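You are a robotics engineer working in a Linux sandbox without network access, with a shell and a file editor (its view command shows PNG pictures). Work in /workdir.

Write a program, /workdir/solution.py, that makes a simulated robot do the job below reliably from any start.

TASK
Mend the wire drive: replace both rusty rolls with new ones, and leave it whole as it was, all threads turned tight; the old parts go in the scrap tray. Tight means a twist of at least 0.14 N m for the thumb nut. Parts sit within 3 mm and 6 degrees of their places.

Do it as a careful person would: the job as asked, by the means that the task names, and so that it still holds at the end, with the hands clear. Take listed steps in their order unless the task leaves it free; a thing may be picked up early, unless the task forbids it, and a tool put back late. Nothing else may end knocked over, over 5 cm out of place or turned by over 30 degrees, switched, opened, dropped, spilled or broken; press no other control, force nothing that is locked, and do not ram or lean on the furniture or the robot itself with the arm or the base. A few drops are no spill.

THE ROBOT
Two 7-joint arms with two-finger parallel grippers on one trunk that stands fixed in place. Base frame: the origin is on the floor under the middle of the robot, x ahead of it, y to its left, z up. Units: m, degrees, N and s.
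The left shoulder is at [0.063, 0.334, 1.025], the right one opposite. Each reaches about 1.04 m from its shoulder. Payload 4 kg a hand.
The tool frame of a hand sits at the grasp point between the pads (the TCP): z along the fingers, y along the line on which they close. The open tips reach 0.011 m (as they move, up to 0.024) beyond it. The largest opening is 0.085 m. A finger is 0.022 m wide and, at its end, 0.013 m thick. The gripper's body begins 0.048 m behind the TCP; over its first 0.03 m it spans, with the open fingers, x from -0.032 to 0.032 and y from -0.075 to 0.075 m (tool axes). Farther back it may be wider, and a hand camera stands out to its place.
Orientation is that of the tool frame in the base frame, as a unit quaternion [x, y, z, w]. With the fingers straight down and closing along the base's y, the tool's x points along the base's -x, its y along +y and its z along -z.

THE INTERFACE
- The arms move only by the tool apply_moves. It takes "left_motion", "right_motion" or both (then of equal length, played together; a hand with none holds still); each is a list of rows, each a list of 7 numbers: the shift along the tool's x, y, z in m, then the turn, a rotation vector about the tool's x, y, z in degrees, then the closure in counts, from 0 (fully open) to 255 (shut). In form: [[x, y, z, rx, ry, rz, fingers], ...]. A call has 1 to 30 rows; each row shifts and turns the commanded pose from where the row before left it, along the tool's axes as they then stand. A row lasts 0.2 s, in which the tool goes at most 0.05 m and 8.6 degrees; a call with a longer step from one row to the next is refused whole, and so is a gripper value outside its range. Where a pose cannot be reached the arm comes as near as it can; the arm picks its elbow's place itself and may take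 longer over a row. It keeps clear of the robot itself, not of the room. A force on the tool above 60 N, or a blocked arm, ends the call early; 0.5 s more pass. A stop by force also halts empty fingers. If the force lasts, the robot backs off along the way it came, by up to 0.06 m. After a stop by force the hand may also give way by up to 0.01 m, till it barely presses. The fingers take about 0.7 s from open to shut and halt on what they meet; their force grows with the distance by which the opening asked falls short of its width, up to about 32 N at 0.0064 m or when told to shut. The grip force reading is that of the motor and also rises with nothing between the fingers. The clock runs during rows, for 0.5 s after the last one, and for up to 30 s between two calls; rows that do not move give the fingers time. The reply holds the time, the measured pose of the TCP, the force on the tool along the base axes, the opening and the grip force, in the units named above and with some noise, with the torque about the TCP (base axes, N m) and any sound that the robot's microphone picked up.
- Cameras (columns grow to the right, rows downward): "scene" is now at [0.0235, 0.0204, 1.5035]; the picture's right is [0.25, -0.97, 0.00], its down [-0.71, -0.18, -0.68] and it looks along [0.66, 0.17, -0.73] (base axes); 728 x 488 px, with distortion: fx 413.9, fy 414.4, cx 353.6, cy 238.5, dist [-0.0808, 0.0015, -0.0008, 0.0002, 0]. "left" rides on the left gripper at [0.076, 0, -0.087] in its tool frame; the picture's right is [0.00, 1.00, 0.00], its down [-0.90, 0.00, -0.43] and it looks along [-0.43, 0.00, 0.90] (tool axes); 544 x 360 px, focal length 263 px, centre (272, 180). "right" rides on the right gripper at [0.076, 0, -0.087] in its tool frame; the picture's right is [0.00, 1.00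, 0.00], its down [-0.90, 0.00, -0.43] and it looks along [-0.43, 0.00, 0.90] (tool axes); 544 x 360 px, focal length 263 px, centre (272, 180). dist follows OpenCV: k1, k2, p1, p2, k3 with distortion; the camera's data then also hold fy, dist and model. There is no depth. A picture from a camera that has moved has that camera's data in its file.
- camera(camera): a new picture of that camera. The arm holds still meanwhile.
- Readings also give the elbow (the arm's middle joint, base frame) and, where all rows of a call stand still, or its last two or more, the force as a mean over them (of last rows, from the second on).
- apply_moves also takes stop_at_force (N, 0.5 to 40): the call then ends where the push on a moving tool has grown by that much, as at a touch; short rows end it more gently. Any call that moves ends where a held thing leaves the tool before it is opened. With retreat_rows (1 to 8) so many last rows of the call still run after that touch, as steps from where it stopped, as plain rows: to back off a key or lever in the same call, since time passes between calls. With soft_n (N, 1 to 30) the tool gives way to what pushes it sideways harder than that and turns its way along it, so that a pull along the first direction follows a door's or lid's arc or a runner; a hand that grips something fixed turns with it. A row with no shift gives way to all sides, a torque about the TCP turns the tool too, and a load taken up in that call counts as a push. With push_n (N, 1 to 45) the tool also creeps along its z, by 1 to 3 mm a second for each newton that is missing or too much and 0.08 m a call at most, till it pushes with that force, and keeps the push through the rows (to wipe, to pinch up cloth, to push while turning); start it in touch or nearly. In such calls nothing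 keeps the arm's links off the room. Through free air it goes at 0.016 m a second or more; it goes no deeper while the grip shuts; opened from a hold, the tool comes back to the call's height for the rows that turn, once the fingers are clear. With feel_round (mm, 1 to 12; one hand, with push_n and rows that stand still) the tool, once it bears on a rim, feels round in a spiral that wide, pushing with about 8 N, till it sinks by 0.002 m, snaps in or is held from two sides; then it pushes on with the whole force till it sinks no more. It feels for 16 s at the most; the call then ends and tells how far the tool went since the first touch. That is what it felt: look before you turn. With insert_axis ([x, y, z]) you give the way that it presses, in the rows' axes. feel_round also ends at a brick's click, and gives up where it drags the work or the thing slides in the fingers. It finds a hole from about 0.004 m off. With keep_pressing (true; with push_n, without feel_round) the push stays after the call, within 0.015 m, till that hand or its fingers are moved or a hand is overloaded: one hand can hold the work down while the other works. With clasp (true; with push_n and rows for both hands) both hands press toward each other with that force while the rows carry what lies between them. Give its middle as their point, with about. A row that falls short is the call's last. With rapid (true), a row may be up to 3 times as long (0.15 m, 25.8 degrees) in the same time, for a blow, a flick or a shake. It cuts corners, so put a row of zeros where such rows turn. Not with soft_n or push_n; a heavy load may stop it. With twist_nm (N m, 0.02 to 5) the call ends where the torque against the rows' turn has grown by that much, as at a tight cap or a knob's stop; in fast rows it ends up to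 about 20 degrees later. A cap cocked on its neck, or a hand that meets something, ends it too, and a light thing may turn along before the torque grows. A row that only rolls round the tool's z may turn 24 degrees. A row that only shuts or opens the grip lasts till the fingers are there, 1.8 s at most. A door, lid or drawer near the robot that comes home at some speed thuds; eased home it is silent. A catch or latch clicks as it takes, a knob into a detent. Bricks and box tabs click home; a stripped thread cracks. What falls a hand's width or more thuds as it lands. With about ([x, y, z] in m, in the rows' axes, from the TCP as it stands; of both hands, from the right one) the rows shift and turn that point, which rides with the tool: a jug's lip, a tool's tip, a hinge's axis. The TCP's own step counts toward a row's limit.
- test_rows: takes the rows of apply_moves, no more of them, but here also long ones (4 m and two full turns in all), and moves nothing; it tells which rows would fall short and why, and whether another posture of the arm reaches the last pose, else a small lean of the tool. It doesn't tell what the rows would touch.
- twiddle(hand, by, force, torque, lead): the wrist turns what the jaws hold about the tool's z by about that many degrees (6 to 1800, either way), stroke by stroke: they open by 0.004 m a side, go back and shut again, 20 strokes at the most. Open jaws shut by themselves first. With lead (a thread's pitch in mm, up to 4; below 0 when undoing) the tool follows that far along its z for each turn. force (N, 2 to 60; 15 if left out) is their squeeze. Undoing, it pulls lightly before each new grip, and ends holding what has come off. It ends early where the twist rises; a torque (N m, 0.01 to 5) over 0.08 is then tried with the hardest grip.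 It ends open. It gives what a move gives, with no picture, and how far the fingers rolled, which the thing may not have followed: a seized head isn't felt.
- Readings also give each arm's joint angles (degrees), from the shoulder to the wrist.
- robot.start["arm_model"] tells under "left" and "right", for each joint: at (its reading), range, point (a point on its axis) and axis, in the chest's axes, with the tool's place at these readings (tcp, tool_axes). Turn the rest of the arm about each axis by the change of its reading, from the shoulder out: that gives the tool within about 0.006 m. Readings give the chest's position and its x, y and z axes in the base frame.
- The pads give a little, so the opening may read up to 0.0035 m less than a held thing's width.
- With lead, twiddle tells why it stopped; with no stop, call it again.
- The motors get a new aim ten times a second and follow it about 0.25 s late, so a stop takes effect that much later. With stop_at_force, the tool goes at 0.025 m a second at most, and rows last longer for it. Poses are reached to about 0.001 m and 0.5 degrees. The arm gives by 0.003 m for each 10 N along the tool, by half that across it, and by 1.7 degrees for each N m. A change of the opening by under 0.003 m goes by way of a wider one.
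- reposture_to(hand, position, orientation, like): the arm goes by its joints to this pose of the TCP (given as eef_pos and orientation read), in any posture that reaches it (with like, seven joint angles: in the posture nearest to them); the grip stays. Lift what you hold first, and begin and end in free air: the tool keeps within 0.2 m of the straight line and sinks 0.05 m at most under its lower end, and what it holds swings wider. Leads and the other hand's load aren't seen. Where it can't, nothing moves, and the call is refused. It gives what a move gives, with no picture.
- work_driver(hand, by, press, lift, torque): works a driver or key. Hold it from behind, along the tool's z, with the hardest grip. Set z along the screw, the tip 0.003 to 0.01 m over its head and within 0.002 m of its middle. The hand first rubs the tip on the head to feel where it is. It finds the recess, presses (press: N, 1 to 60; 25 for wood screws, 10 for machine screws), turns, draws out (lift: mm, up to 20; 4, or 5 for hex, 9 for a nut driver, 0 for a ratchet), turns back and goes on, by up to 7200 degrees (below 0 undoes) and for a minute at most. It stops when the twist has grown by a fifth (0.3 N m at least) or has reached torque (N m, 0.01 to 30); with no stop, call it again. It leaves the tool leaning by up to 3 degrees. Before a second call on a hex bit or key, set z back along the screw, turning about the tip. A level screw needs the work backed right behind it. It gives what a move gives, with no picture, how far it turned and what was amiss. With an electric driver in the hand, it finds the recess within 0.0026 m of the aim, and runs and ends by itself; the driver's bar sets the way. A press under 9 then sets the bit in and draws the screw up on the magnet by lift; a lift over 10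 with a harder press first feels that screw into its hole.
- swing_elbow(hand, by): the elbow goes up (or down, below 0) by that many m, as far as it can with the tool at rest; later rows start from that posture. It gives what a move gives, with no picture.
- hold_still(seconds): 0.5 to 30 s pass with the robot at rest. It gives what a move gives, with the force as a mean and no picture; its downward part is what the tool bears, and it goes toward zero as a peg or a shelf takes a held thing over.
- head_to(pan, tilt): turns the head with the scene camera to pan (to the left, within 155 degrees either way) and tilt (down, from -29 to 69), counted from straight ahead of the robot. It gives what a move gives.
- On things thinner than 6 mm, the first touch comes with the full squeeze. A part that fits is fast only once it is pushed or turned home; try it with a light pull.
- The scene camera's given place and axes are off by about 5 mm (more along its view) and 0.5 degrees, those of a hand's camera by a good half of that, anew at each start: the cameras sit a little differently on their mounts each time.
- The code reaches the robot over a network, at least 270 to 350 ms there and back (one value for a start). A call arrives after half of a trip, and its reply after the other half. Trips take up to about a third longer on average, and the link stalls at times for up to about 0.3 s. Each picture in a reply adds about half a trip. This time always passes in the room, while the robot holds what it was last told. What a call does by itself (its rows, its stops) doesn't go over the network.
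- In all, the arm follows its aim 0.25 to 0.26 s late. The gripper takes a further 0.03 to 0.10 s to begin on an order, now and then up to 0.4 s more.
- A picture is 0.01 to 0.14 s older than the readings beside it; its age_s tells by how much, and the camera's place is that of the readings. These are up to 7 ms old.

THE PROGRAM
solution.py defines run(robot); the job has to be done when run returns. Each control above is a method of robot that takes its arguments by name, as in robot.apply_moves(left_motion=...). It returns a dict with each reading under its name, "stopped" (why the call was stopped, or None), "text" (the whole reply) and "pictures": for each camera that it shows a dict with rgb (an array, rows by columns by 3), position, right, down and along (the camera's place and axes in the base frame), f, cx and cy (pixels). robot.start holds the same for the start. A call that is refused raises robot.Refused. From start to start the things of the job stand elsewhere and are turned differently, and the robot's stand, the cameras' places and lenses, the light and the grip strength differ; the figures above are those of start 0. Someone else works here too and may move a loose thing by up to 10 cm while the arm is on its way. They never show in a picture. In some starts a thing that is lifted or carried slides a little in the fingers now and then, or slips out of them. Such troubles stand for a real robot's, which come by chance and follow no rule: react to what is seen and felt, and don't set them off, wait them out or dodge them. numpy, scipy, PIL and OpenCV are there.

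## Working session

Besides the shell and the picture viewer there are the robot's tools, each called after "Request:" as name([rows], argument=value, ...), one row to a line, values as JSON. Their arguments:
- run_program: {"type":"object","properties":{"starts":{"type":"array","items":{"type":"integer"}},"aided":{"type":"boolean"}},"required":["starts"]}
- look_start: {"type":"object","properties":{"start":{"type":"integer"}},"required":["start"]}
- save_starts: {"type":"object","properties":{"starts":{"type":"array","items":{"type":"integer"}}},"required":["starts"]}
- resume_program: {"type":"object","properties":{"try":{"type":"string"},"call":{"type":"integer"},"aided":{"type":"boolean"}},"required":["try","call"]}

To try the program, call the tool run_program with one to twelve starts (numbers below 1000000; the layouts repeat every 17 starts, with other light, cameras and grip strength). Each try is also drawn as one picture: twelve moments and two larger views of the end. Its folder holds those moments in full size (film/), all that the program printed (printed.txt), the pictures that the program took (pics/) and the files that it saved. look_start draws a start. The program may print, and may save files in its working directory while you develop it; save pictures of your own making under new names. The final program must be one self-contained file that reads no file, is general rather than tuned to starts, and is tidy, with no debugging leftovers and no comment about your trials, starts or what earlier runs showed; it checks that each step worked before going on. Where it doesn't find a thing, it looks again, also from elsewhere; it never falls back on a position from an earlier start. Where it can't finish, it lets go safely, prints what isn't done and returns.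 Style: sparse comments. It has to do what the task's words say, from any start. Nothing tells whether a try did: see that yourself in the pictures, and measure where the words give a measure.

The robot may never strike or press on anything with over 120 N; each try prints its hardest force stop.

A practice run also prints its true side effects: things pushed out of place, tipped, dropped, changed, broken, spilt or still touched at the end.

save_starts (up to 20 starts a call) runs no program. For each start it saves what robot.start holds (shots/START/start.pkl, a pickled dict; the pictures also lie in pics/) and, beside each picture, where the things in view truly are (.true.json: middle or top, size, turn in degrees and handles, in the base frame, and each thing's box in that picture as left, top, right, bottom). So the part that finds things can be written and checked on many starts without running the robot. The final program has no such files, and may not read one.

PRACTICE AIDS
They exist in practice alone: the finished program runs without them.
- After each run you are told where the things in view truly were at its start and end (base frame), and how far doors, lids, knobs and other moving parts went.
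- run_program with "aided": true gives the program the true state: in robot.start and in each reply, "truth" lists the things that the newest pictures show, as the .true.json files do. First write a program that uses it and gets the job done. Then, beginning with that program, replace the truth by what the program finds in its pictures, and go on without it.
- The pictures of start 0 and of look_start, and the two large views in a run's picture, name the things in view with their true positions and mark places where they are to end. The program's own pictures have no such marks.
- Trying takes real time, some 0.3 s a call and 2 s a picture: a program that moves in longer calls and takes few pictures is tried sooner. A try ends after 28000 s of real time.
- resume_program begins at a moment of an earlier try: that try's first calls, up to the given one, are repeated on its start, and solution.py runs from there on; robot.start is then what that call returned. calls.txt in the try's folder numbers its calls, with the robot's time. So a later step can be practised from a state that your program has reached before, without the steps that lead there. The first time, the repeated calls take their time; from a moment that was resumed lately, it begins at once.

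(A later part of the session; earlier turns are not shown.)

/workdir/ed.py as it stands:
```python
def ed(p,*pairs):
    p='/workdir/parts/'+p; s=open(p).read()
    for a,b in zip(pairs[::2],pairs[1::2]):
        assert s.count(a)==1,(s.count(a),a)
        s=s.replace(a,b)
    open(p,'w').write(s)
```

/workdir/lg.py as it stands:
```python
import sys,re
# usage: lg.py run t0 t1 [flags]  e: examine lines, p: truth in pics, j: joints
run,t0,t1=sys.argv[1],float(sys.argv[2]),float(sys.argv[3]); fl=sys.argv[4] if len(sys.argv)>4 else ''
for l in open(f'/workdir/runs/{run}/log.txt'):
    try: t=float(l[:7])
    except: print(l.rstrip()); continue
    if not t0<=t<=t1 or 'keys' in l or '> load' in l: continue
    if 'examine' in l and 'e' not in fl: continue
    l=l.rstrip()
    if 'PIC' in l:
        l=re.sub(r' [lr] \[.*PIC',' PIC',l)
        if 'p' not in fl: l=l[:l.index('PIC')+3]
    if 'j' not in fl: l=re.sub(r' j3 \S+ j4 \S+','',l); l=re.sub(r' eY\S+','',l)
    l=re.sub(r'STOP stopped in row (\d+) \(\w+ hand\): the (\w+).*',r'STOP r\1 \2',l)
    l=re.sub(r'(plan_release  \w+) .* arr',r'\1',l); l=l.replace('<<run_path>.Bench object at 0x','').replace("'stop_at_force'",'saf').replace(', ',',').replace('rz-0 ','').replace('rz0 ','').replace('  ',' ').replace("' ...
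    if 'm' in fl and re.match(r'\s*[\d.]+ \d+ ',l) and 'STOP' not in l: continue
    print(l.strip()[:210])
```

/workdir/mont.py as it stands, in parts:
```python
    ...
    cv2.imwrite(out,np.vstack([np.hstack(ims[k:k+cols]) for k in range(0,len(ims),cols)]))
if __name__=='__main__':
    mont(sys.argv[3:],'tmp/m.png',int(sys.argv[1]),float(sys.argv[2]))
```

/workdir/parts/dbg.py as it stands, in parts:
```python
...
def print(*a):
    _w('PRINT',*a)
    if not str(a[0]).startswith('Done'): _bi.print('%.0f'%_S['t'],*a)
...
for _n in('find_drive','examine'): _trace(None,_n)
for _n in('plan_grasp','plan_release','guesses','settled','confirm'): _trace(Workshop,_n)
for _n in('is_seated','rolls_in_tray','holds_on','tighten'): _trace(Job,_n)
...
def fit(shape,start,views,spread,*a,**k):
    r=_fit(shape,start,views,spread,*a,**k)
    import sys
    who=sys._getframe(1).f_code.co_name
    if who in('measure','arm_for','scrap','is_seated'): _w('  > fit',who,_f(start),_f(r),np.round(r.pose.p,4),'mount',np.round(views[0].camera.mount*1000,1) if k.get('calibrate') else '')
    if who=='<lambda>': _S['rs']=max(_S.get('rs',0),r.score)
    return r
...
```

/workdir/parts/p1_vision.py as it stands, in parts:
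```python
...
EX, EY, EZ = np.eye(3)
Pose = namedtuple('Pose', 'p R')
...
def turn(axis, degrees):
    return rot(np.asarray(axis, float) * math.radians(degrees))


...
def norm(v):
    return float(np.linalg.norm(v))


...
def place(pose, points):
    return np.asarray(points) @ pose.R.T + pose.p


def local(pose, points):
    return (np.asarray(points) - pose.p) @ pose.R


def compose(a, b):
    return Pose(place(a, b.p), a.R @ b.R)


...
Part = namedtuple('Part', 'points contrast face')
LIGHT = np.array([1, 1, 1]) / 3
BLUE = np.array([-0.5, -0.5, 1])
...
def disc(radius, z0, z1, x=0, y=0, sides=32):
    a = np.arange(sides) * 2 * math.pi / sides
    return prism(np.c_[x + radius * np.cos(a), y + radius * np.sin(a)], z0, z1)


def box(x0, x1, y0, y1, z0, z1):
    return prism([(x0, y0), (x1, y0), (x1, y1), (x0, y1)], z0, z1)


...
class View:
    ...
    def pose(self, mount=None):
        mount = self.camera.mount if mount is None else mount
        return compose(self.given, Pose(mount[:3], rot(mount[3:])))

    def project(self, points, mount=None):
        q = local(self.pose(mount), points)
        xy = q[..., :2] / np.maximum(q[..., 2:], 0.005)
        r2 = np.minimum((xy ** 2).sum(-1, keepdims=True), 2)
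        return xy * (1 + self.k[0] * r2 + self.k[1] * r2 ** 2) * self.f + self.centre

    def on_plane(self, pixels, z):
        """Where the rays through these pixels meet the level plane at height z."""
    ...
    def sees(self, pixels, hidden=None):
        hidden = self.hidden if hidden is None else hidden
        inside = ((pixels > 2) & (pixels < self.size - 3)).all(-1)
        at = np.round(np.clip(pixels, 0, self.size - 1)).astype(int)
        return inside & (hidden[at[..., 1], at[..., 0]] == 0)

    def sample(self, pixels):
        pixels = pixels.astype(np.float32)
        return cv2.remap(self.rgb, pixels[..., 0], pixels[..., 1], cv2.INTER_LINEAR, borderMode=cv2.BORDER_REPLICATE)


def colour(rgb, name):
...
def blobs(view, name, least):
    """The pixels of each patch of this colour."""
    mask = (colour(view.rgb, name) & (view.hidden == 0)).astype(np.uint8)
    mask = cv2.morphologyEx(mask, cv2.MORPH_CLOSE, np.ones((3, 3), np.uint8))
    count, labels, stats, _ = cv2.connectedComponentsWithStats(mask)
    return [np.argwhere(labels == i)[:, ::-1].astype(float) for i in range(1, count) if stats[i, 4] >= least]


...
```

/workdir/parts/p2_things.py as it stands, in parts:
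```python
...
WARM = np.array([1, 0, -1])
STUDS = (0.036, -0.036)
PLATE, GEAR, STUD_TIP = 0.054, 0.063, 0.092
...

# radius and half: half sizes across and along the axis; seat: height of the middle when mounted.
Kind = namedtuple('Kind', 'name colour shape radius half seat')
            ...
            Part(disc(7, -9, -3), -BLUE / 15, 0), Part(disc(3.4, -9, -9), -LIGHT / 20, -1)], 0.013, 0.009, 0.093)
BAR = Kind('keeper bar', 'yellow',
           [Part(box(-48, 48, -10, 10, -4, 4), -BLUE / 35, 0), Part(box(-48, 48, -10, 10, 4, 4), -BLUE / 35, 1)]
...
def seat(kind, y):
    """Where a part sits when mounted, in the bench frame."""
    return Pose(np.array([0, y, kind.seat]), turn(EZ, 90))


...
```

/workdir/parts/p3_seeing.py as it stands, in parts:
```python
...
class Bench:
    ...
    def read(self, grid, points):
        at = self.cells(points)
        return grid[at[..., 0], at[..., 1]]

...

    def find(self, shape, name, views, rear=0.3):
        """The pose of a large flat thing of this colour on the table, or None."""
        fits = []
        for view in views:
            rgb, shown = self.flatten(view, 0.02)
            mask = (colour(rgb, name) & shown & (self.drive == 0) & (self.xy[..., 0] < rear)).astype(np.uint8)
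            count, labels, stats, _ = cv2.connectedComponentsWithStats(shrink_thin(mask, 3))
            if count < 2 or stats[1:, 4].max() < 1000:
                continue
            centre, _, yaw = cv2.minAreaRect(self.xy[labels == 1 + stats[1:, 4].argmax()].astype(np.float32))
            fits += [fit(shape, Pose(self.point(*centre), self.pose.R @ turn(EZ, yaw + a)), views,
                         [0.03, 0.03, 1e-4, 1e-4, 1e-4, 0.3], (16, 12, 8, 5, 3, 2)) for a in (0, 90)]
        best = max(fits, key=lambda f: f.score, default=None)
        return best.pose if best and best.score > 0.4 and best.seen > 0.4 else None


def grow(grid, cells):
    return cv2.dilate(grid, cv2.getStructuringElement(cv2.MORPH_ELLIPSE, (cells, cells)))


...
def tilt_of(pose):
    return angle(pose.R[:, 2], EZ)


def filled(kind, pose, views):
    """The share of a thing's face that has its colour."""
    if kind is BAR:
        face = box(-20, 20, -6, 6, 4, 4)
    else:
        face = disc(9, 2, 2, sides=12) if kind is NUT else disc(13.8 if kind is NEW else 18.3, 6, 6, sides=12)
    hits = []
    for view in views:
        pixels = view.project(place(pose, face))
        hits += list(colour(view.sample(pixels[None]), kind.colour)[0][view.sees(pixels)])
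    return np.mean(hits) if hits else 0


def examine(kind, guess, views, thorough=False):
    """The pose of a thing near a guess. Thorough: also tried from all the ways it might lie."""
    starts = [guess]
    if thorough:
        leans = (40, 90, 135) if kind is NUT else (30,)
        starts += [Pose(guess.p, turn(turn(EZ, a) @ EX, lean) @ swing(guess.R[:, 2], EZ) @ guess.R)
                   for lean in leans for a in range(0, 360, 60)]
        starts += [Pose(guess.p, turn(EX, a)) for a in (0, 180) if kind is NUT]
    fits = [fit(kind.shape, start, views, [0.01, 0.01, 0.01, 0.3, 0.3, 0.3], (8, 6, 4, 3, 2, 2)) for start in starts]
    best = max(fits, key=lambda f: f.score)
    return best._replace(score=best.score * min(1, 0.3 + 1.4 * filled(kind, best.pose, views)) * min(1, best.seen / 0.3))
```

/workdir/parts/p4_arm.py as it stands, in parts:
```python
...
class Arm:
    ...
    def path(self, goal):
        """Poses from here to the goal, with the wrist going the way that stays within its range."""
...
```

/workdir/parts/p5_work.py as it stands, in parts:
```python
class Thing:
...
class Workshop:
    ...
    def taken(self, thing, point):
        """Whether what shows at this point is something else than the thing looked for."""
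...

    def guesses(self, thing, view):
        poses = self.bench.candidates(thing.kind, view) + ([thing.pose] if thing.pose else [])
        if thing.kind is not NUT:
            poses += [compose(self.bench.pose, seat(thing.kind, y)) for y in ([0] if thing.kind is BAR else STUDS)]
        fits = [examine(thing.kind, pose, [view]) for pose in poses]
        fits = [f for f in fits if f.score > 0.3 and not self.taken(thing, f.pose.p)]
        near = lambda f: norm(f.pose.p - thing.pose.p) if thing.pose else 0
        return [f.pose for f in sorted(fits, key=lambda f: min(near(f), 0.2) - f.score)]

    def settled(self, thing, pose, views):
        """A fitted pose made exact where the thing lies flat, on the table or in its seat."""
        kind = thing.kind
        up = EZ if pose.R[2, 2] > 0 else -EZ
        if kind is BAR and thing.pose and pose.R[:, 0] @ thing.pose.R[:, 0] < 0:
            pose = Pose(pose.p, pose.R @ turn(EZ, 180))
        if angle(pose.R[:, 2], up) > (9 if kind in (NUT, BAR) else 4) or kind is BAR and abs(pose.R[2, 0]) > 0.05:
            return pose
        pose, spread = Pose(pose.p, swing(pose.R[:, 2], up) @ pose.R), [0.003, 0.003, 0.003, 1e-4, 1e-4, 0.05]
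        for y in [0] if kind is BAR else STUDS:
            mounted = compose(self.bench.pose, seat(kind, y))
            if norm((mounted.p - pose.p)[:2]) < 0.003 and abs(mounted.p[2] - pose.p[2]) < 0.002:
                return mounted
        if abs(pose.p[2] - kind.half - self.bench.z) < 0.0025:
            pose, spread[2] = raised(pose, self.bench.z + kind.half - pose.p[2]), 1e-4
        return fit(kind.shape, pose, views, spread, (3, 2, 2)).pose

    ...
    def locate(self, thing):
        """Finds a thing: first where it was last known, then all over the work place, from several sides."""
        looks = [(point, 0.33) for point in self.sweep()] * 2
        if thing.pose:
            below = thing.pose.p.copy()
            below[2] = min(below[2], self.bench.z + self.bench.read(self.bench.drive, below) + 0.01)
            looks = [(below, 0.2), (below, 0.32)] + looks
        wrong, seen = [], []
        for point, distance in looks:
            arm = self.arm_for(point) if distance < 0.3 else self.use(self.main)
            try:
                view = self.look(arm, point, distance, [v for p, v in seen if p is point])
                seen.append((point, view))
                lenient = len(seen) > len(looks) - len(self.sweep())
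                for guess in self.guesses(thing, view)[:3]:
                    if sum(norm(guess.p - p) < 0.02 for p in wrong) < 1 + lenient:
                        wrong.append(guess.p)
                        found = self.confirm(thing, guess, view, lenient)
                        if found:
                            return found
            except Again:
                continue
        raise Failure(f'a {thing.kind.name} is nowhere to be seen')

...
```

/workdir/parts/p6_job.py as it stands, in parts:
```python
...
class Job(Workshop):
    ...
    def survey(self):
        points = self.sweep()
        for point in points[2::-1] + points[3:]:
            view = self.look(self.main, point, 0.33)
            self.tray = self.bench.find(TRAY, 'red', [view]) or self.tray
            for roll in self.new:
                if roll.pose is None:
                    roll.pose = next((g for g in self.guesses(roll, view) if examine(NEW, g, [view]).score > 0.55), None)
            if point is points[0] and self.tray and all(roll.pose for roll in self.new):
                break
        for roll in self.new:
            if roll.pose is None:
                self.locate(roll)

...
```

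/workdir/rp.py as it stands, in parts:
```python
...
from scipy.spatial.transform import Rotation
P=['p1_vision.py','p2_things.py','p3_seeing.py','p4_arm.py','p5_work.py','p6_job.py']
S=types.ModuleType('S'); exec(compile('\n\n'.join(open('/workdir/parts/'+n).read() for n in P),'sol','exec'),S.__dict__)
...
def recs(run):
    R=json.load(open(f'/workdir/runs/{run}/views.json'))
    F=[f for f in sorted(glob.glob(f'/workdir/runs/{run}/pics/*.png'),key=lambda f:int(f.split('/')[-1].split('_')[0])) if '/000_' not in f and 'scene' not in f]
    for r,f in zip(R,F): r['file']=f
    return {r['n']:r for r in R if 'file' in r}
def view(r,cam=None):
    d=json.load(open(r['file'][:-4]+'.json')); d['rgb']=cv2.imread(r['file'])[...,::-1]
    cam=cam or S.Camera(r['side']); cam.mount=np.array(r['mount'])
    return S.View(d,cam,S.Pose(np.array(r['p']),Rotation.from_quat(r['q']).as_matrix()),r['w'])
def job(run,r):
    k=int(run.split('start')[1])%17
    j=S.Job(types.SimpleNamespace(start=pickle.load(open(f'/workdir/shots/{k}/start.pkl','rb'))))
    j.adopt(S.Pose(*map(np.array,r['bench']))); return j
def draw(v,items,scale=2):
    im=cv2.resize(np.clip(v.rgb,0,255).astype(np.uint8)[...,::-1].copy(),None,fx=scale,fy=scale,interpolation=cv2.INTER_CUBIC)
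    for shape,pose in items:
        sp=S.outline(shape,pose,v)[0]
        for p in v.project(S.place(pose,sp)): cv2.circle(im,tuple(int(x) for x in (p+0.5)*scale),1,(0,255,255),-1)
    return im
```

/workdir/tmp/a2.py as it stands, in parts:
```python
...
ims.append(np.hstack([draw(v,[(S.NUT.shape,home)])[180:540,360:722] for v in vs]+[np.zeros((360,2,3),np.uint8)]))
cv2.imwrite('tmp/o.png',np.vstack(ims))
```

```bash
cd /workdir && python3 lg.py 015_start207 340 400 pem | cut -c1-170 | head -50; python3 - <<'EOF'
from rp import *
def crop(run,n,name,which=None,size=70):
    R=recs(run); r=R[n]; v=view(r)
    T=[t for t in r['truth'] if t['name']==name]
    t=min(T,key=lambda t:S.norm(np.array(t['centre'])[:2]-which))
    x,y=v.project(np.array([t['centre']]))[0].astype(int)
    im=cv2.copyMakeBorder(cv2.imread(r['file']),200,200,200,200,0)
    return cv2.resize(im[y+200-size:y+200+size,x+200-size:x+200+size],(280,280),interpolation=cv2.INTER_CUBIC)
for run,t0 in(('015_start207',372),('015_start203',368),('015_start206',383),('015_start201',583)):
    L=[l for l in open(f'runs/{run}/log.txt') if 'PIC' in l and float(l[:7])>t0]
    print(run,[int(l.split()[1]) for l in L][:30])
EOF
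```

```text
343.4 PRINT  at [-109.9,-58.0,79.2]
344.9 PRINT Trying again: the thumb nut slipped out.
351.5  > examine thumb nut <[-108.0,-58.0,9.0] tilt0> [v128] -> Fit(<[-110.7,-59.3,10.7] tilt3> s0.82 v0.70)
351.5  > examine thumb nut <[-108.0,104.0,9.0] tilt0> [v128] -> Fit(<[-108.9,105.7,10.6] tilt2> s0.80 v0.70)
351.5  > examine thumb nut <[-278.0,-354.0,9.0] tilt0> [v128] -> Fit(<[-281.9,-350.2,8.6] tilt5> s0.17 v0.49)
351.5  > examine thumb nut <[-268.0,232.0,9.0] tilt0> [v128] -> Fit(<[-268.0,232.0,9.0] tilt0> s0.01 v0.59)
351.5  > examine thumb nut <[-28.0,32.0,63.0] tilt0> [v128] -> Fit(<[-25.9,29.6,61.2] tilt10> s0.15 v0.26)
351.5  > examine thumb nut <[-28.0,-44.0,63.0] tilt0> [v128] -> Fit(<[-27.1,-44.1,62.5] tilt0> s0.05 v0.34)
351.5  > examine thumb nut <[-28.0,10.0,63.0] tilt0> [v128] -> Fit(<[-29.2,7.2,62.9] tilt3> s0.10 v0.39)
351.5  > examine thumb nut <[-28.0,-16.0,63.0] tilt0> [v128] -> Fit(<[-30.8,-17.4,65.4] tilt3> s0.09 v0.47)
351.5  > examine thumb nut <[-109.8,-58.0,60.3] tilt1> [v128] -> Fit(<[-109.3,-56.5,59.8] tilt0> s0.01 v0.70)
351.5  > guesses thumb nut v128 -> [<[-110.7,-59.3,10.7] tilt3>]
356.4  > examine thumb nut <[-110.7,-59.3,10.7] tilt3> [v128 v130] -> Fit(<[-111.6,-59.6,9.1] tilt3> s0.83 v0.70)
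356.4  > settled thumb nut <[-111.6,-59.6,9.1] tilt3> [v128 v130] -> <[-111.7,-59.3,9.0] tilt0>
356.4  > confirm thumb nut <[-110.7,-59.3,10.7] tilt3> v128 False -> [left [v128 v130]]
356.4  > plan_grasp left thumb nut [v128 v130] -> <[-111.7,-59.3,28.0] tilt180>
360.3  > examine thumb nut <[-111.7,-59.3,9.0] tilt0> [v132] -> Fit(<[-112.0,-60.0,9.9] tilt3> s0.86 v0.70)
360.3  > examine thumb nut <[-111.7,-59.3,9.0] tilt0> [v128 v130 v132] -> Fit(<[-111.7,-59.6,9.1] tilt3> s0.83 v0.70)
360.3  > settled thumb nut <[-111.7,-59.6,9.1] tilt3> [v128 v130 v132] -> <[-111.8,-59.4,9.0] tilt0>
368.1  > regard thumb nut [ 0.6 -0. 19. ] askew 0.1 s0.74 True true [-0.2 -0.2 20. ] tilt 1
368.1  > plan_release left -> <[-110.0,-105.4,28.5] tilt180>
368.1 PRINT INJECT thumb nut row 0 of 6
370.3 PRINT  at [-110.6,-58.6,88.8]
371.7 PRINT Trying again: the thumb nut slipped out.
380.1  > examine thumb nut <[-104.0,98.0,9.0] tilt0> [v143] -> Fit(<[-108.0,100.5,14.5] tilt7> s0.70 v0.23)
380.1  > examine thumb nut <[-40.0,288.0,9.0] tilt0> [v143] -> Fit(<[-36.1,286.0,6.7] tilt2> s0.07 v0.38)
380.1  > examine thumb nut <[-30.0,144.0,9.0] tilt0> [v143] -> Fit(<[-28.7,144.0,8.7] tilt1> s0.10 v0.77)
380.1  > examine thumb nut <[-320.0,458.0,9.0] tilt0> [v143] -> Fit(<[-320.0,458.0,9.0] tilt0> s0.01 v0.39)
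380.1  > examine thumb nut <[-26.0,58.0,63.0] tilt0> [v143] -> Fit(<[-27.2,58.2,63.6] tilt2> s0.08 v0.79)
380.1  > examine thumb nut <[-26.0,8.0,63.0] tilt0> [v143] -> Fit(<[-28.2,4.6,67.5] tilt5> s0.08 v0.70)
380.1  > examine thumb nut <[-26.0,-14.0,63.0] tilt0> [v143] -> Fit(<[-23.3,-8.8,68.6] tilt18> s0.09 v0.70)
380.1  > examine thumb nut <[-28.0,-88.0,63.0] tilt0> [v143] -> Fit(<[-29.2,-87.2,61.3] tilt10> s0.08 v0.47)
380.1  > examine thumb nut <[-110.8,-59.0,69.7] tilt0> [v143] -> Fit(<[-107.8,-58.5,68.2] tilt1> s0.01 v0.70)
380.1  > guesses thumb nut v143 -> []
384.4  > examine thumb nut <[-108.0,104.0,9.0] tilt0> [v145] -> Fit(<[-110.0,106.8,7.3] tilt6> s0.87 v0.72)
384.4  > examine thumb nut <[-128.0,-504.0,9.0] tilt0> [v145] -> Fit(<[-130.0,-502.1,8.4] tilt2> s0.31 v0.76)
384.4  > examine thumb nut <[-128.0,-452.0,9.0] tilt0> [v145] -> Fit(<[-132.3,-452.5,9.4] tilt22> s0.42 v0.81)
384.4  > examine thumb nut <[-216.0,-364.0,9.0] tilt0> [v145] -> Fit(<[-216.0,-364.0,9.0] tilt0> s0.00 v0.00)
384.4  > examine thumb nut <[-28.0,64.0,63.0] tilt0> [v145] -> Fit(<[-28.7,63.9,63.1] tilt0> s0.05 v0.42)
384.4  > examine thumb nut <[4.0,-72.0,63.0] tilt0> [v145] -> Fit(<[7.9,-66.2,63.0] tilt9> s0.18 v0.68)
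384.4  > examine thumb nut <[-16.0,28.0,63.0] tilt0> [v145] -> Fit(<[-14.4,25.0,65.7] tilt10> s0.13 v0.40)
384.4  > examine thumb nut <[-110.8,-59.0,69.7] tilt0> [v145] -> Fit(<[-111.0,-59.0,69.8] tilt0> s0.00 v0.71)
384.4  > guesses thumb nut v145 -> [<[-132.3,-452.5,9.4] tilt22> <[-130.0,-502.1,8.4] tilt2>]
015_start207 [143, 145, 148, 150, 152, 154, 156, 158, 161, 163, 165, 167, 169, 171, 173, 175, 177, 179, 181, 183, 185, 187, 189, 191, 193, 195, 197, 199, 201, 203]
015_start203 [141, 143, 145, 147, 149, 151, 153, 155, 157, 159, 161, 163, 165, 167, 169, 171, 173, 175, 177, 179, 181, 183, 185, 187, 189, 191, 193, 195, 197, 199]
015_start206 [150, 152, 154, 156, 158, 160, 162, 164, 166, 168, 170, 172, 174, 176, 178, 180, 182, 184, 186, 188, 190, 192, 194, 196, 198, 200, 202, 204, 206, 208]
015_start201 [249, 251, 254, 256, 259, 261, 264, 266, 269, 271, 274, 276, 279, 281, 284]
```

```bash
cd /workdir && cat > tmp/cr.py <<'EOF'
import sys; sys.path.insert(0,'/workdir')
from rp import *
def crops(run,n0,name,xy,count=4,size=45,out=270):
    R=recs(run); L=[]
    for n,r in R.items():
        if n<n0: continue
        T=[t for t in r['truth'] if t['name']==name and S.norm(np.array(t['centre'])[:2]-xy)<0.02]
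        if not T: continue
        v=view(r); t=T[0]; px=v.project(np.array([t['centre']]))
        if not v.sees(px)[0]: continue
        L.append((S.norm(v.pose().p-t['centre']),n,px[0],t))
    L.sort(key=lambda l:l[0]); ims=[]
    for d,n,px,t in L[:count]:
        x,y=px.astype(int); s=int(size*0.2/d)
        im=cv2.copyMakeBorder(cv2.imread(R[n]['file']),200,200,200,200,0)
        im=cv2.resize(im[y+200-s:y+200+s,x+200-s:x+200+s],(out,out),interpolation=cv2.INTER_CUBIC)
        cv2.putText(im,f'{n} d{d:.2f} t{t["tilt"]}',(3,14),0,0.5,(0,255,255)); ims.append(im)
    print(run,[(n,round(d,2)) for d,n,_,_ in L][:12],L[0][3] if L else None)
    return np.hstack(ims+[np.zeros((out,out,3),np.uint8)]*(count-len(ims)))
if __name__=='__main__':
    cv2.imwrite('tmp/o.png',np.vstack([crops('015_start207',143,'thumb nut',[0.623,0.083]),crops('015_start203',141,'thumb nut',[0.36,-0.561]),crops('015_start206',150,'keeper bar',[0.708,0.187],size=100),crops('015_start201',249,'keeper bar',[0.629,0.23],size=100)]))
EOF
python3 tmp/cr.py
```

```text
015_start207 [(183, 0.19), (243, 0.19), (143, 0.19), (169, 0.21), (241, 0.23), (181, 0.24), (167, 0.24), (193, 0.26), (213, 0.27), (185, 0.27), (187, 0.28), (211, 0.28)] {'name': 'thumb nut', 'centre': [0.623, 0.083, 0.749], 'size': [0.026, 0.026, 0.018], 'yaw': 68.0, 'tilt': 180, 'foot_top_z': [0.74, 0.758]}
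015_start203 [(229, 0.24), (145, 0.33), (165, 0.34), (209, 0.38), (215, 0.4), (225, 0.42), (223, 0.45), (147, 0.5), (177, 0.53), (201, 0.54), (193, 0.68)] {'name': 'thumb nut', 'centre': [0.36, -0.561, 0.753], 'size': [0.026, 0.026, 0.018], 'yaw': -55.0, 'tilt': 90, 'foot_top_z': [0.736, 0.77]}
015_start206 [(206, 0.13), (186, 0.14), (210, 0.14), (238, 0.15), (164, 0.15), (192, 0.15), (152, 0.16), (166, 0.16), (188, 0.16), (240, 0.17), (154, 0.17), (194, 0.17)] {'name': 'keeper bar', 'centre': [0.708, 0.187, 0.805], 'size': [0.096, 0.02, 0.008], 'yaw': -40.0, 'tilt': 90, 'foot_top_z': [0.795, 0.815]}
015_start201 [(251, 0.2), (254, 0.2), (259, 0.2), (271, 0.2), (274, 0.2), (279, 0.2), (269, 0.2), (266, 0.2), (281, 0.2), (264, 0.2), (261, 0.2), (276, 0.2)] {'name': 'keeper bar', 'centre': [0.629, 0.23, 0.744], 'size': [0.096, 0.02, 0.008], 'yaw': -67.0, 'tilt': 0, 'foot_top_z': [0.74, 0.748]}
```

View /workdir/tmp/o.png

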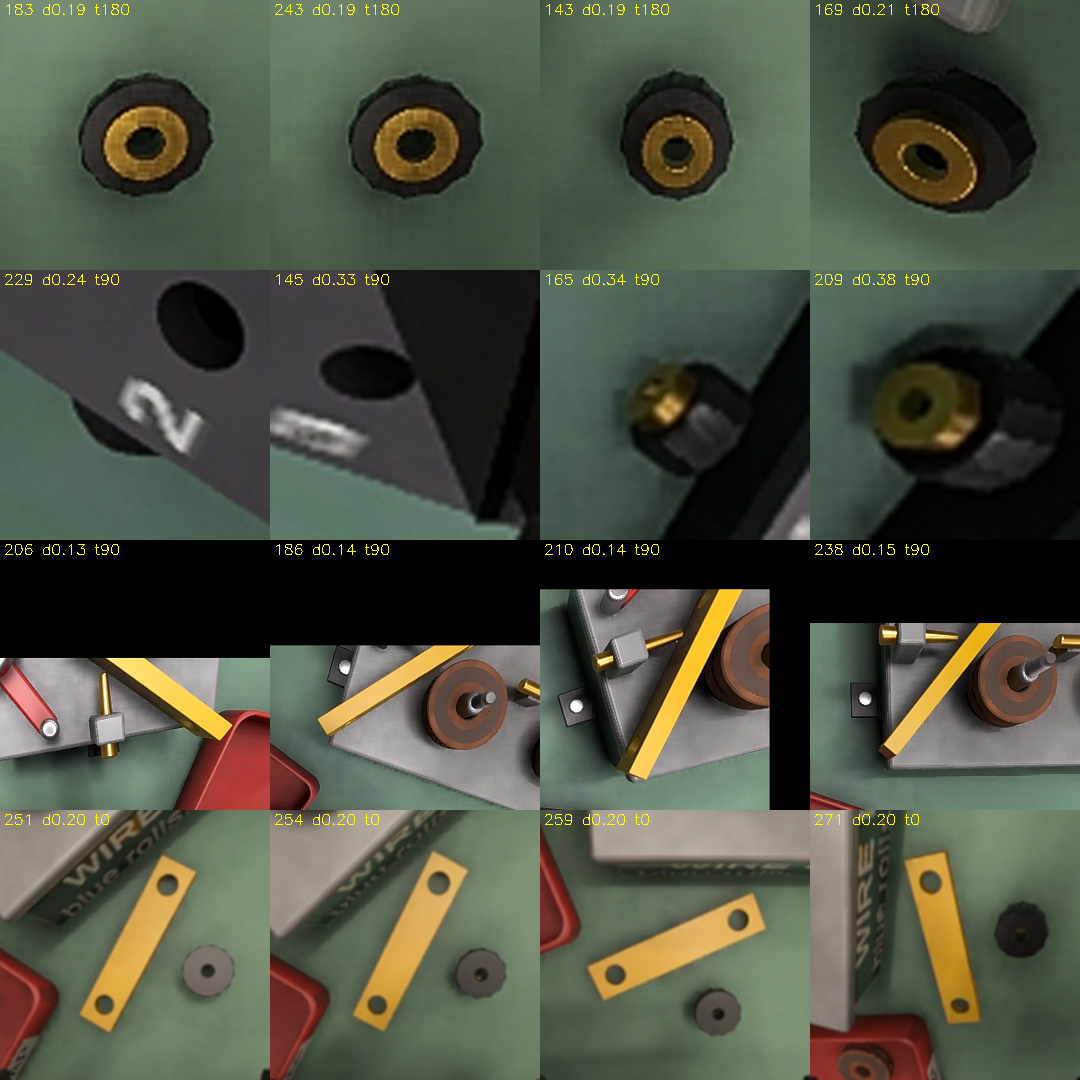

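```bash
cd /workdir && python3 - <<'EOF'
from rp import *
import os
for d in sorted(glob.glob('runs/015_*')):
    run=os.path.basename(d); R=recs(run); j=job(run,R[max(R)]); seen=set()
    for n,r in R.items():
        for t in r['truth']:
            if t.get('tilt',0)>6 and t['name'] in('new roll','rusty roll','keeper bar','thumb nut') and (r['w']>0.06):
                k=(t['name'],tuple((S.local(j.bench.pose,t['centre'])*1000/4).round()*4),round(t['tilt']/5)*5)
                if k not in seen: seen.add(k); print(run,n,k[0],[int(x) for x in k[1]],k[2])
EOF
python3 lg.py 015_start200 455 478 p | cut -c1-200; python3 lg.py 015_start201 583 596 p | grep -v '^[0-9.]* [0-9]* l' | cut -c1-200
```

```text
015_start200 3 new roll [48, -216, 16] 35
015_start200 251 new roll [-24, -72, 60] 180
015_start201 168 rusty roll [-32, 164, 12] 180
015_start202 125 thumb nut [-560, -40, -680] 90
015_start203 3 new roll [8, 120, 12] 15
015_start203 72 thumb nut [-120, 44, 12] 90
015_start203 141 thumb nut [-52, -364, 12] 90
015_start204 185 rusty roll [-92, 172, 8] 180
015_start204 206 rusty roll [-92, 200, 16] 30
015_start205 266 new roll [-132, -120, 4] 180
015_start205 284 new roll [0, -36, 68] 180
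015_start206 150 keeper bar [4, 68, 64] 90
015_start207 143 thumb nut [-80, -88, 8] 180
015_start208 226 new roll [-108, -68, 4] 180
015_start208 239 new roll [-140, -124, 4] 180
015_start208 261 new roll [0, 36, 68] 180
015_start209 3 new roll [28, -124, 8] 5
455.8 197 r [-135.2,-17.2,74.1] ln0.5 j7 -66 w50.9 F [-0.6,0.2,0.1] Tz -0.01 5r rz-18 g102
455.8 198 PIC new[-134,-17,6] kee[-98,-93,4] thu[-110,70,9] thu[-125,-160,9] rus[-100,186,10]
455.8  > settled new roll <[-134.4,-17.8,6.6] tilt1> [v194 v196 v198] -> <[-134.6,-17.8,6.0] tilt0>
458.7 199 r [-134.0,-18.0,44.3] ln0.2 j7 -69 w50.9 F [-0.1,-0.9,-0.9] Tz -0.02 1r g102 {saf: 5}
459.8 200 r [-135.4,-18.0,45.9] ln0.1 j7 -68 w50.9 F [0.0,-0.2,-0.8] Tz -0.04 1r g102 {saf: 6}
460.8 201 r [-134.1,-17.1,45.6] ln0.1 j7 -68 w50.9 F [1.0,0.4,0.5] Tz 0.0 1r g102 {saf: 6}
461.9 202 r [-134.4,-17.9,45.6] ln0.1 j7 -68 w50.9 F [-0.2,-0.4,0.6] Tz 0.02 1r g102 {saf: 6}
463.7 203 r [-134.6,-19.3,22.3] ln0.4 j7 -70 w50.9 F [0.2,-0.4,-0.1] Tz 0.02 1r g102 {saf: 4}
465.1 204 r [-134.5,-19.2,22.8] ln0.3 j7 -70 w39.5 F [-0.6,-0.2,3.3] Tz 0.01 1r g255
467.5 205 r [-134.8,-19.1,51.8] ln0.4 j7 -67 w0.1 F [-0.7,-0.2,-0.1] Tz 0.02 1r g255 {saf: 7} STOP r1 held
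467.5 PRINT Trying again: the new roll slipped out.
468.7 206 r [-134.9,-19.1,51.8] ln0.4 j7 -67 w10.2 F [0.7,0.7,0.0] Tz 0.01 1r g228
471.6 207 r [-135.1,-18.7,101.1] ln0.3 j7 -63 w10.2 F [1.1,0.5,-0.8] Tz 0.0 2r g228 {saf: 8}
474.8 208 r [-176.8,-42.7,110.1] ln11.9 j7 -36 w85.2 F [-0.2,0.2,-0.8] Tz 0.02 8r rz-40 g1
474.8 209 PIC new[-134,-19,6] kee[-98,-93,4] thu[-110,70,9] thu[-125,-160,9]
474.8  > guesses new roll v209 -> [<[-136.1,-19.7,2.5] tilt9> <[-136.3,-19.7,3.5] tilt11>]
589.0 249 PIC new[0,-37,69] new[0,36,69] kee[-75,60,4] thu[-110,38,9] rus[-34,163,10]t180 rus[-50,211,10] scr[-39,187,15]
589.0  > guesses keeper bar v249 -> [<[-73.2,60.7,1.2] tilt6> <[-56.2,11.7,7.4] tilt29>]
594.6 251 PIC new[0,-37,69] new[0,36,69] kee[-75,60,4] thu[-110,38,9] rus[-34,163,10]t180 rus[-50,211,10] scr[-39,187,15]
594.6  > settled keeper bar <[-74.9,59.8,4.1] tilt5> [v249 v251] -> <[-74.9,59.8,4.1] tilt0>
594.6  > confirm keeper bar <[-73.2,60.7,1.2] tilt6> v249 False -> [left [v249 v251]]
594.6  > plan_grasp left keeper bar [v249 v251] -> None
594.6 PRINT Trying again: no room to take the keeper bar.
```

```bash
cd /workdir && python3 - <<'EOF'
from rp import *
R=recs('015_start207'); vs=[view(R[n]) for n in (143,169,183,241)]
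P=S.Pose(np.array([0.623,0.083,0.749]),S.turn(S.EX,180))
for r in (7,7.5,8,8.5,9):
  for zc in (-3,-2.3):
    shape=[S.Part(S.disc(12.5,-2.3,8.7),-S.LIGHT/25,0),S.Part(S.disc(r,-9,zc),-S.BLUE/15,0),S.Part(S.disc(3.2,-9,-9),-S.LIGHT/20,-1)]
    f=S.fit(shape,P,vs,[0.01]*3+[0.2]*3); print(r,zc,f.pose.p*1000,round(S.tilt_of(f.pose)),round(f.score,2))
for r in (7.5,8,8.5):
    shape=[S.Part(S.disc(12.5,-2.3,8.7),-S.LIGHT/25,0),S.Part(S.disc(r,-9,-3),None,0),S.Part(S.disc(r,-9,-9),-S.BLUE/15,-1),S.Part(S.disc(3.2,-9,-9),-S.LIGHT/20,-1)]
    f=S.fit(shape,P,vs,[0.01]*3+[0.2]*3); print('face',r,f.pose.p*1000,round(S.tilt_of(f.pose)),round(f.score,2))
ims=[]
for v in vs:
    im=draw(v,[(shape,f.pose)],5); x,y=(v.project(P.p[None])[0]*5).astype(int); im=cv2.copyMakeBorder(im,200,200,200,200,0); ims.append(im[y+65:y+335,x+65:x+335])
R=recs('015_start203'); vs=[view(R[n]) for n in R if 72<=n<=76]
t=[t for t in R[72]['truth'] if t['name']=='thumb nut' and t['tilt']>80][0]; print(t)
g=S.examine(S.NUT,S.Pose(np.array(t['centre']),np.eye(3)),vs,True); print(g.score,g.pose.p,S.tilt_of(g.pose))
for r in (7,7.5,8,8.5):
    sh=[S.Part(S.disc(12.5,-2.3,8.7),-S.LIGHT/25,0),S.Part(S.disc(3.4,8.9,8.9),-S.LIGHT/12,1),S.Part(S.disc(r,-9,-3),-S.BLUE/15,0),S.Part(S.disc(3.2,-9,-9),-S.LIGHT/20,-1)]
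    f=S.fit(sh,g.pose,vs,[0.01]*3+[0.2]*3); print('side',r,f.pose.p*1000,round(S.tilt_of(f.pose)),round(f.score,2))
im2=[]
for v in vs:
    im=draw(v,[(sh,f.pose)],5); x,y=(v.project(f.pose.p[None])[0]*5).astype(int); im=cv2.copyMakeBorder(im,200,200,200,200,0); im2.append(im[y+65:y+335,x+65:x+335])
cv2.imwrite('tmp/o.png',np.vstack([np.hstack(ims),np.hstack((im2+[im2[0]*0]*4)[:4])]))
EOF
```

```text
7 -3 [622.59   82.693 751.987] 179 0.57
7 -2.3 [622.51  82.72 751.85] 178 0.59
7.5 -3 [622.28   82.755 751.244] 179 0.61
7.5 -2.3 [622.283  82.747 751.224] 178 0.61
8 -3 [622.324  82.71  750.964] 178 0.59
8 -2.3 [622.318  82.711 750.939] 178 0.58
8.5 -3 [622.477  82.692 750.986] 176 0.5
8.5 -2.3 [622.475  82.749 750.768] 176 0.5
9 -3 [622.508  82.681 751.195] 177 0.42
9 -2.3 [622.509  82.665 751.223] 177 0.41
face 7.5 [622.365  82.662 751.314] 177 0.66
face 8 [622.338  82.744 750.864] 178 0.68
face 8.5 [622.302  82.889 750.561] 179 0.55
{'name': 'thumb nut', 'centre': [0.6, -0.228, 0.753], 'size': [0.026, 0.026, 0.018], 'yaw': 7.0, 'tilt': 90, 'foot_top_z': [0.736, 0.77]}
0.6560237637319297 [ 0.601 -0.229  0.754] 85.73859364109886
side 7 [ 600.716 -229.233  753.704] 86 0.67
side 7.5 [ 600.682 -229.248  753.705] 86 0.64
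side 8 [ 600.694 -229.252  753.698] 86 0.62
side 8.5 [ 600.7   -229.254  753.701] 86 0.61
```

View /workdir/tmp/o.png

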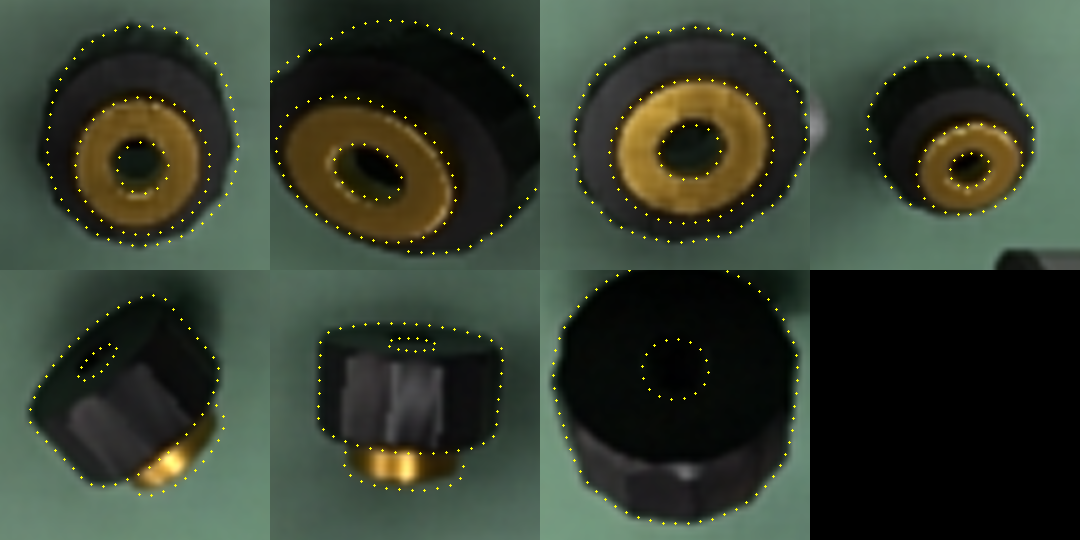

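```bash
cd /workdir && cp -r parts parts_v1 && cat > tmp/e6.py <<'EOF'
import sys; sys.path.insert(0,'/workdir')
from ed import ed
s=open('/workdir/parts/p2_things.py').read()
a=s.index("# radius and half"); b=s.index("TRAY = ")
s=s[:a]+'''
def two_faced(body, figures):
    return [body] + [Part(points * [1, 1, s], contrast, s) for points, contrast in figures for s in (1, -1)]


# radius and half: half sizes across and along the axis; seat: height of the middle when mounted.
Kind = namedtuple('Kind', 'name colour shape radius half seat')
NUT = Kind('thumb nut', 'dark',
           [Part(disc(12.5, -2.3, 8.7), -LIGHT / 25, 0), Part(disc(3.4, 8.9, 8.9), -LIGHT / 12, 1),
            Part(disc(7.4, -9, -3), -BLUE / 15, 0), Part(disc(7.8, -9, -9), -BLUE / 15, -1),
            Part(disc(3.2, -9, -9), -LIGHT / 20, -1)], 0.013, 0.009, 0.093)
BAR = Kind('keeper bar', 'yellow',
           two_faced(Part(box(-48, 48, -10, 10, -4, 4), -BLUE / 35, 0),
                     [(box(-48, 48, -10, 10, 4, 4), -BLUE / 35)] + [(disc(5.7, 4, 4, x), -EX / 30) for x in (-36, 36)]),
           0.01, 0.004, 0.079)
NEW = Kind('new roll', 'blue',
           two_faced(Part(disc(20, -6, 6), None, 0),
                     [(disc(17, 6, 6), BLUE / 20), (disc(10.6, 6, 6), -BLUE / 20), (disc(6, 6, 6), -LIGHT / 25)]),
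           0.02, 0.006, 0.069)
RUSTY = Kind('rusty roll', 'rust',
             two_faced(Part(disc(19.9, -6, 6), -LIGHT / 20, 0),
                       [(disc(17, 6, 6), -WARM / 7), (disc(10.6, 6, 6), WARM / 7), (disc(6, 6, 6), -LIGHT / 15)]),
             0.02, 0.006, 0.069)
'''+s[b:]
open('/workdir/parts/p2_things.py','w').write(s)

s=open('/workdir/parts/p3_seeing.py').read()
a=s.index("def filled(")
s=s[:a]+'''def filled(kind, pose, views):
    """The share of a thing's face that has its colour."""
    hits = []
    for view in views:
        if kind is BAR:
            face = box(-20, 20, -6, 6, 0, 0)
        elif kind is NUT:
            face = disc(9, 2, 2, sides=12)
        else:
            z = math.copysign(6, local(pose, view.pose().p)[2])
            face = disc(13.8 if kind is NEW else 18.3, z, z, sides=12)
        pixels = view.project(place(pose, face))
        rgb = view.sample(pixels[None])[0]
        collar = colour(rgb, 'yellow') & (kind is NUT and tilt_of(pose) > 60)
        hits += list((colour(rgb, kind.colour) | collar)[view.sees(pixels)])
    return np.mean(hits) if hits else 0


def postures(kind, guess):
    """The ways in which a thing might lie, as orientations."""
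    if kind is BAR:
        flat = turn(EZ, math.degrees(math.atan2(guess.R[1, 0], guess.R[0, 0])))
        return [flat @ turn(EY, pitch) @ turn(EX, roll) for pitch in (0, 20, -20, 40, -40) for roll in (0, 45, 90, 135)]
    leans = (40, 90, 135) if kind is NUT else (25, 55, 85)
    return [np.eye(3), turn(EX, 180)] + [turn(EZ, a) @ turn(EX, lean) for lean in leans for a in range(0, 360, 45)]


def examine(kind, guess, views, thorough=False):
    """The pose of a thing near a guess. Thorough: also tried from all the ways it might lie."""
    def attempt(start, radii):
        found = fit(kind.shape, start, views, [0.01, 0.01, 0.01, 0.3, 0.3, 0.3], radii)
        trust = min(1, 0.3 + 1.4 * filled(kind, found.pose, views)) * min(1, found.seen / 0.3)
        return found._replace(score=found.score * trust)

    fits = [attempt(guess, (8, 6, 4, 3, 2, 2))]
    if thorough:
        rough = sorted((attempt(Pose(guess.p, R), (10, 6, 3)) for R in postures(kind, guess)), key=lambda f: -f.score)
        fits += [attempt(f.pose, (6, 4, 3, 2, 2)) for f in rough[:3]]
    best = max(fits, key=lambda f: f.score)
    if kind is not NUT and best.pose.R[2, 2] < 0:
        best = best._replace(pose=Pose(best.pose.p, best.pose.R @ turn(EX, 180)))
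    return best
'''
s=s.replace('''    def find(self, shape''','''    def patches(self, kind, view):
        """Rough poses at the patches of a thing's brightest colour, for when it may not lie flat."""
        found = []
        for blob in blobs(view, 'yellow' if kind is NUT else kind.colour, 12):
            for level in (0, PLATE):
                points = view.on_plane(blob, self.z + level + kind.radius)
                middle = points.mean(0)
                spread, axes = np.linalg.eigh(np.cov(points[:, :2].T))
                long = 0.012 < math.sqrt(spread[1]) < 0.04 if kind is BAR else math.sqrt(spread[1]) < 0.8 * kind.radius
                if long and (self.read(grow(self.drive, 25), middle) >= PLATE if level else self.read(self.drive, middle) < PLATE):
                    found.append(Pose(middle, turn(EZ, math.degrees(math.atan2(axes[1, 1], axes[0, 1])))))
        return found

    def find(self, shape''')
open('/workdir/parts/p3_seeing.py','w').write(s)

s=open('/workdir/parts/p5_work.py').read()
a=s.index("    def guesses("); b=s.index("    def settled(")
s=s[:a]+'''    def guesses(self, thing, view, thorough=True):
        """Yields poses at which a view may show the thing: first those where it lies flat, then any others."""
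        kind = thing.kind
        away = lambda pose: min(norm((pose.p - thing.pose.p)[:2]), 0.2) if thing.pose else 0

        def ranked(fits, least):
            poses = []
            for found in sorted(fits, key=lambda f: away(f.pose) - f.score):
                if found.score > least and not self.taken(thing, found.pose.p) and all(norm(found.pose.p - p.p) > 0.01 for p in poses):
                    poses.append(found.pose)
            return poses[:3]

        candidates = self.bench.candidates(kind, view)
        known = [thing.pose] if thing.pose else []
        seats = [compose(self.bench.pose, seat(kind, y)) for y in ([0] if kind is BAR else [] if kind is NUT else STUDS)]
        yield from ranked([examine(kind, pose, [view]) for pose in candidates + known + seats], 0.3)
        if thorough:
            poses = [pose for group in (self.bench.patches(kind, view), candidates)
                     for pose in sorted((p for p in group if not self.taken(thing, p.p)), key=away)[:3]]
            yield from ranked([examine(kind, pose, [view], thorough=True) for pose in poses], 0.4)

'''+s[b:]
open('/workdir/parts/p5_work.py','w').write(s)
ed('p5_work.py',
"""                for guess in self.guesses(thing, view)[:3]:
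""","""                for guess in self.guesses(thing, view):
""")
ed('p6_job.py',"self.guesses(roll, view) if","self.guesses(roll, view, False) if")
ed('dbg.py',"'guesses',","")
EOF
python3 tmp/e6.py && cat > tmp/b1.py <<'EOF'
import sys; sys.path.insert(0,'/workdir')
from rp import *
import time
K={k.name:k for k in (S.NUT,S.BAR,S.NEW,S.RUSTY)}
def test(run,name,xy,ns):
    R=recs(run); j=job(run,R[max(R)]); kind=K[name]
    for t in j.things: t.pose=None; t.stud=None
    prev=None
    for n in ns:
        r=R[n]; v=view(r); T=[t for t in r['truth'] if t['name']==name and S.norm(np.array(t['centre'])[:2]-xy)<0.02]
        if not T: continue
        th=S.Thing(kind,S.Pose(np.array(T[0]['centre'])+[0.03,0.03,0.05],np.eye(3))); t0=time.time()
        G=list(j.guesses(th,v))
        print(run,n,'d%.2f'%S.norm(v.pose().p-T[0]['centre']),'%.1fs'%(time.time()-t0),[(round(S.norm(g.p-T[0]['centre'])*1000),round(S.tilt_of(g)),round(S.examine(kind,g,[v]).score,2)) for g in G])
if __name__=='__main__':
    test('015_start207','thumb nut',[0.623,0.083],[143,145,167,169,181,183,185])
    test('015_start203','thumb nut',[0.36,-0.561],[145,147,165,209,215])
    test('015_start206','keeper bar',[0.708,0.187],[150,152,154,156,158,160,162,164,166])
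EOF
python3 tmp/b1.py
```

```text
015_start207 143 d0.19 2.8s [(189, 7, 0.68), (3, 178, 0.82)]
015_start207 145 d0.32 4.0s [(196, 6, 0.87), (370, 22, 0.43), (4, 14, 0.88)]
015_start207 167 d0.24 3.0s [(2, 18, 0.83), (3, 1, 0.83)]
015_start207 169 d0.21 4.2s [(412, 23, 0.32), (381, 19, 0.36), (3, 177, 0.72)]
015_start207 181 d0.24 4.2s [(192, 1, 0.77), (151, 12, 0.35), (3, 176, 0.81), (152, 80, 0.49), (270, 91, 0.49)]
015_start207 183 d0.19 3.8s [(91, 31, 0.42), (245, 30, 0.4), (4, 178, 0.83), (91, 113, 0.48), (155, 115, 0.49)]
015_start207 185 d0.27 3.7s [(193, 2, 0.85), (202, 25, 0.34), (261, 27, 0.3), (3, 177, 0.86), (193, 2, 0.83)]
015_start203 145 d0.33 2.1s [(203, 27, 0.38)]
015_start203 147 d0.50 4.1s [(418, 4, 0.93), (599, 30, 0.41), (343, 15, 0.3), (418, 5, 0.93), (4, 139, 0.74), (600, 137, 0.48)]
015_start203 165 d0.34 2.8s [(414, 3, 0.93), (265, 22, 0.43), (414, 3, 0.93), (2, 110, 0.29)]
015_start203 209 d0.38 4.0s [(415, 3, 0.78), (415, 3, 0.78), (3, 129, 0.59), (208, 143, 0.62)]
015_start203 215 d0.40 3.7s [(318, 42, 0.55), (105, 20, 0.38), (95, 23, 0.31), (7, 126, 0.61), (307, 42, 0.46)]
015_start206 150 d0.19 4.1s [(62, 23, 0.65), (4, 16, 0.52), (5, 42, 0.67), (72, 64, 0.54)]
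015_start206 152 d0.16 3.5s [(5, 11, 0.42), (62, 38, 0.43), (27, 59, 0.88), (52, 61, 0.73), (32, 59, 0.7)]
015_start206 154 d0.17 4.1s [(21, 30, 0.39), (42, 53, 0.89), (60, 54, 0.89), (197, 63, 0.64)]
015_start206 156 d0.20 3.7s [(5, 10, 0.42), (1, 89, 0.99), (70, 89, 0.81)]
015_start206 158 d0.32 3.5s [(76, 79, 0.65), (18, 19, 0.39), (5, 75, 0.96), (69, 79, 0.91)]
015_start206 160 d0.23 3.6s [(11, 12, 0.41), (1, 88, 0.98), (73, 86, 0.68)]
015_start206 162 d0.22 4.1s [(14, 40, 0.39), (59, 42, 0.67)]
015_start206 164 d0.15 3.4s [(21, 11, 0.39), (4, 87, 0.94), (74, 86, 0.8)]
015_start206 166 d0.16 4.0s [(7, 2, 0.65), (34, 34, 0.82)]
```

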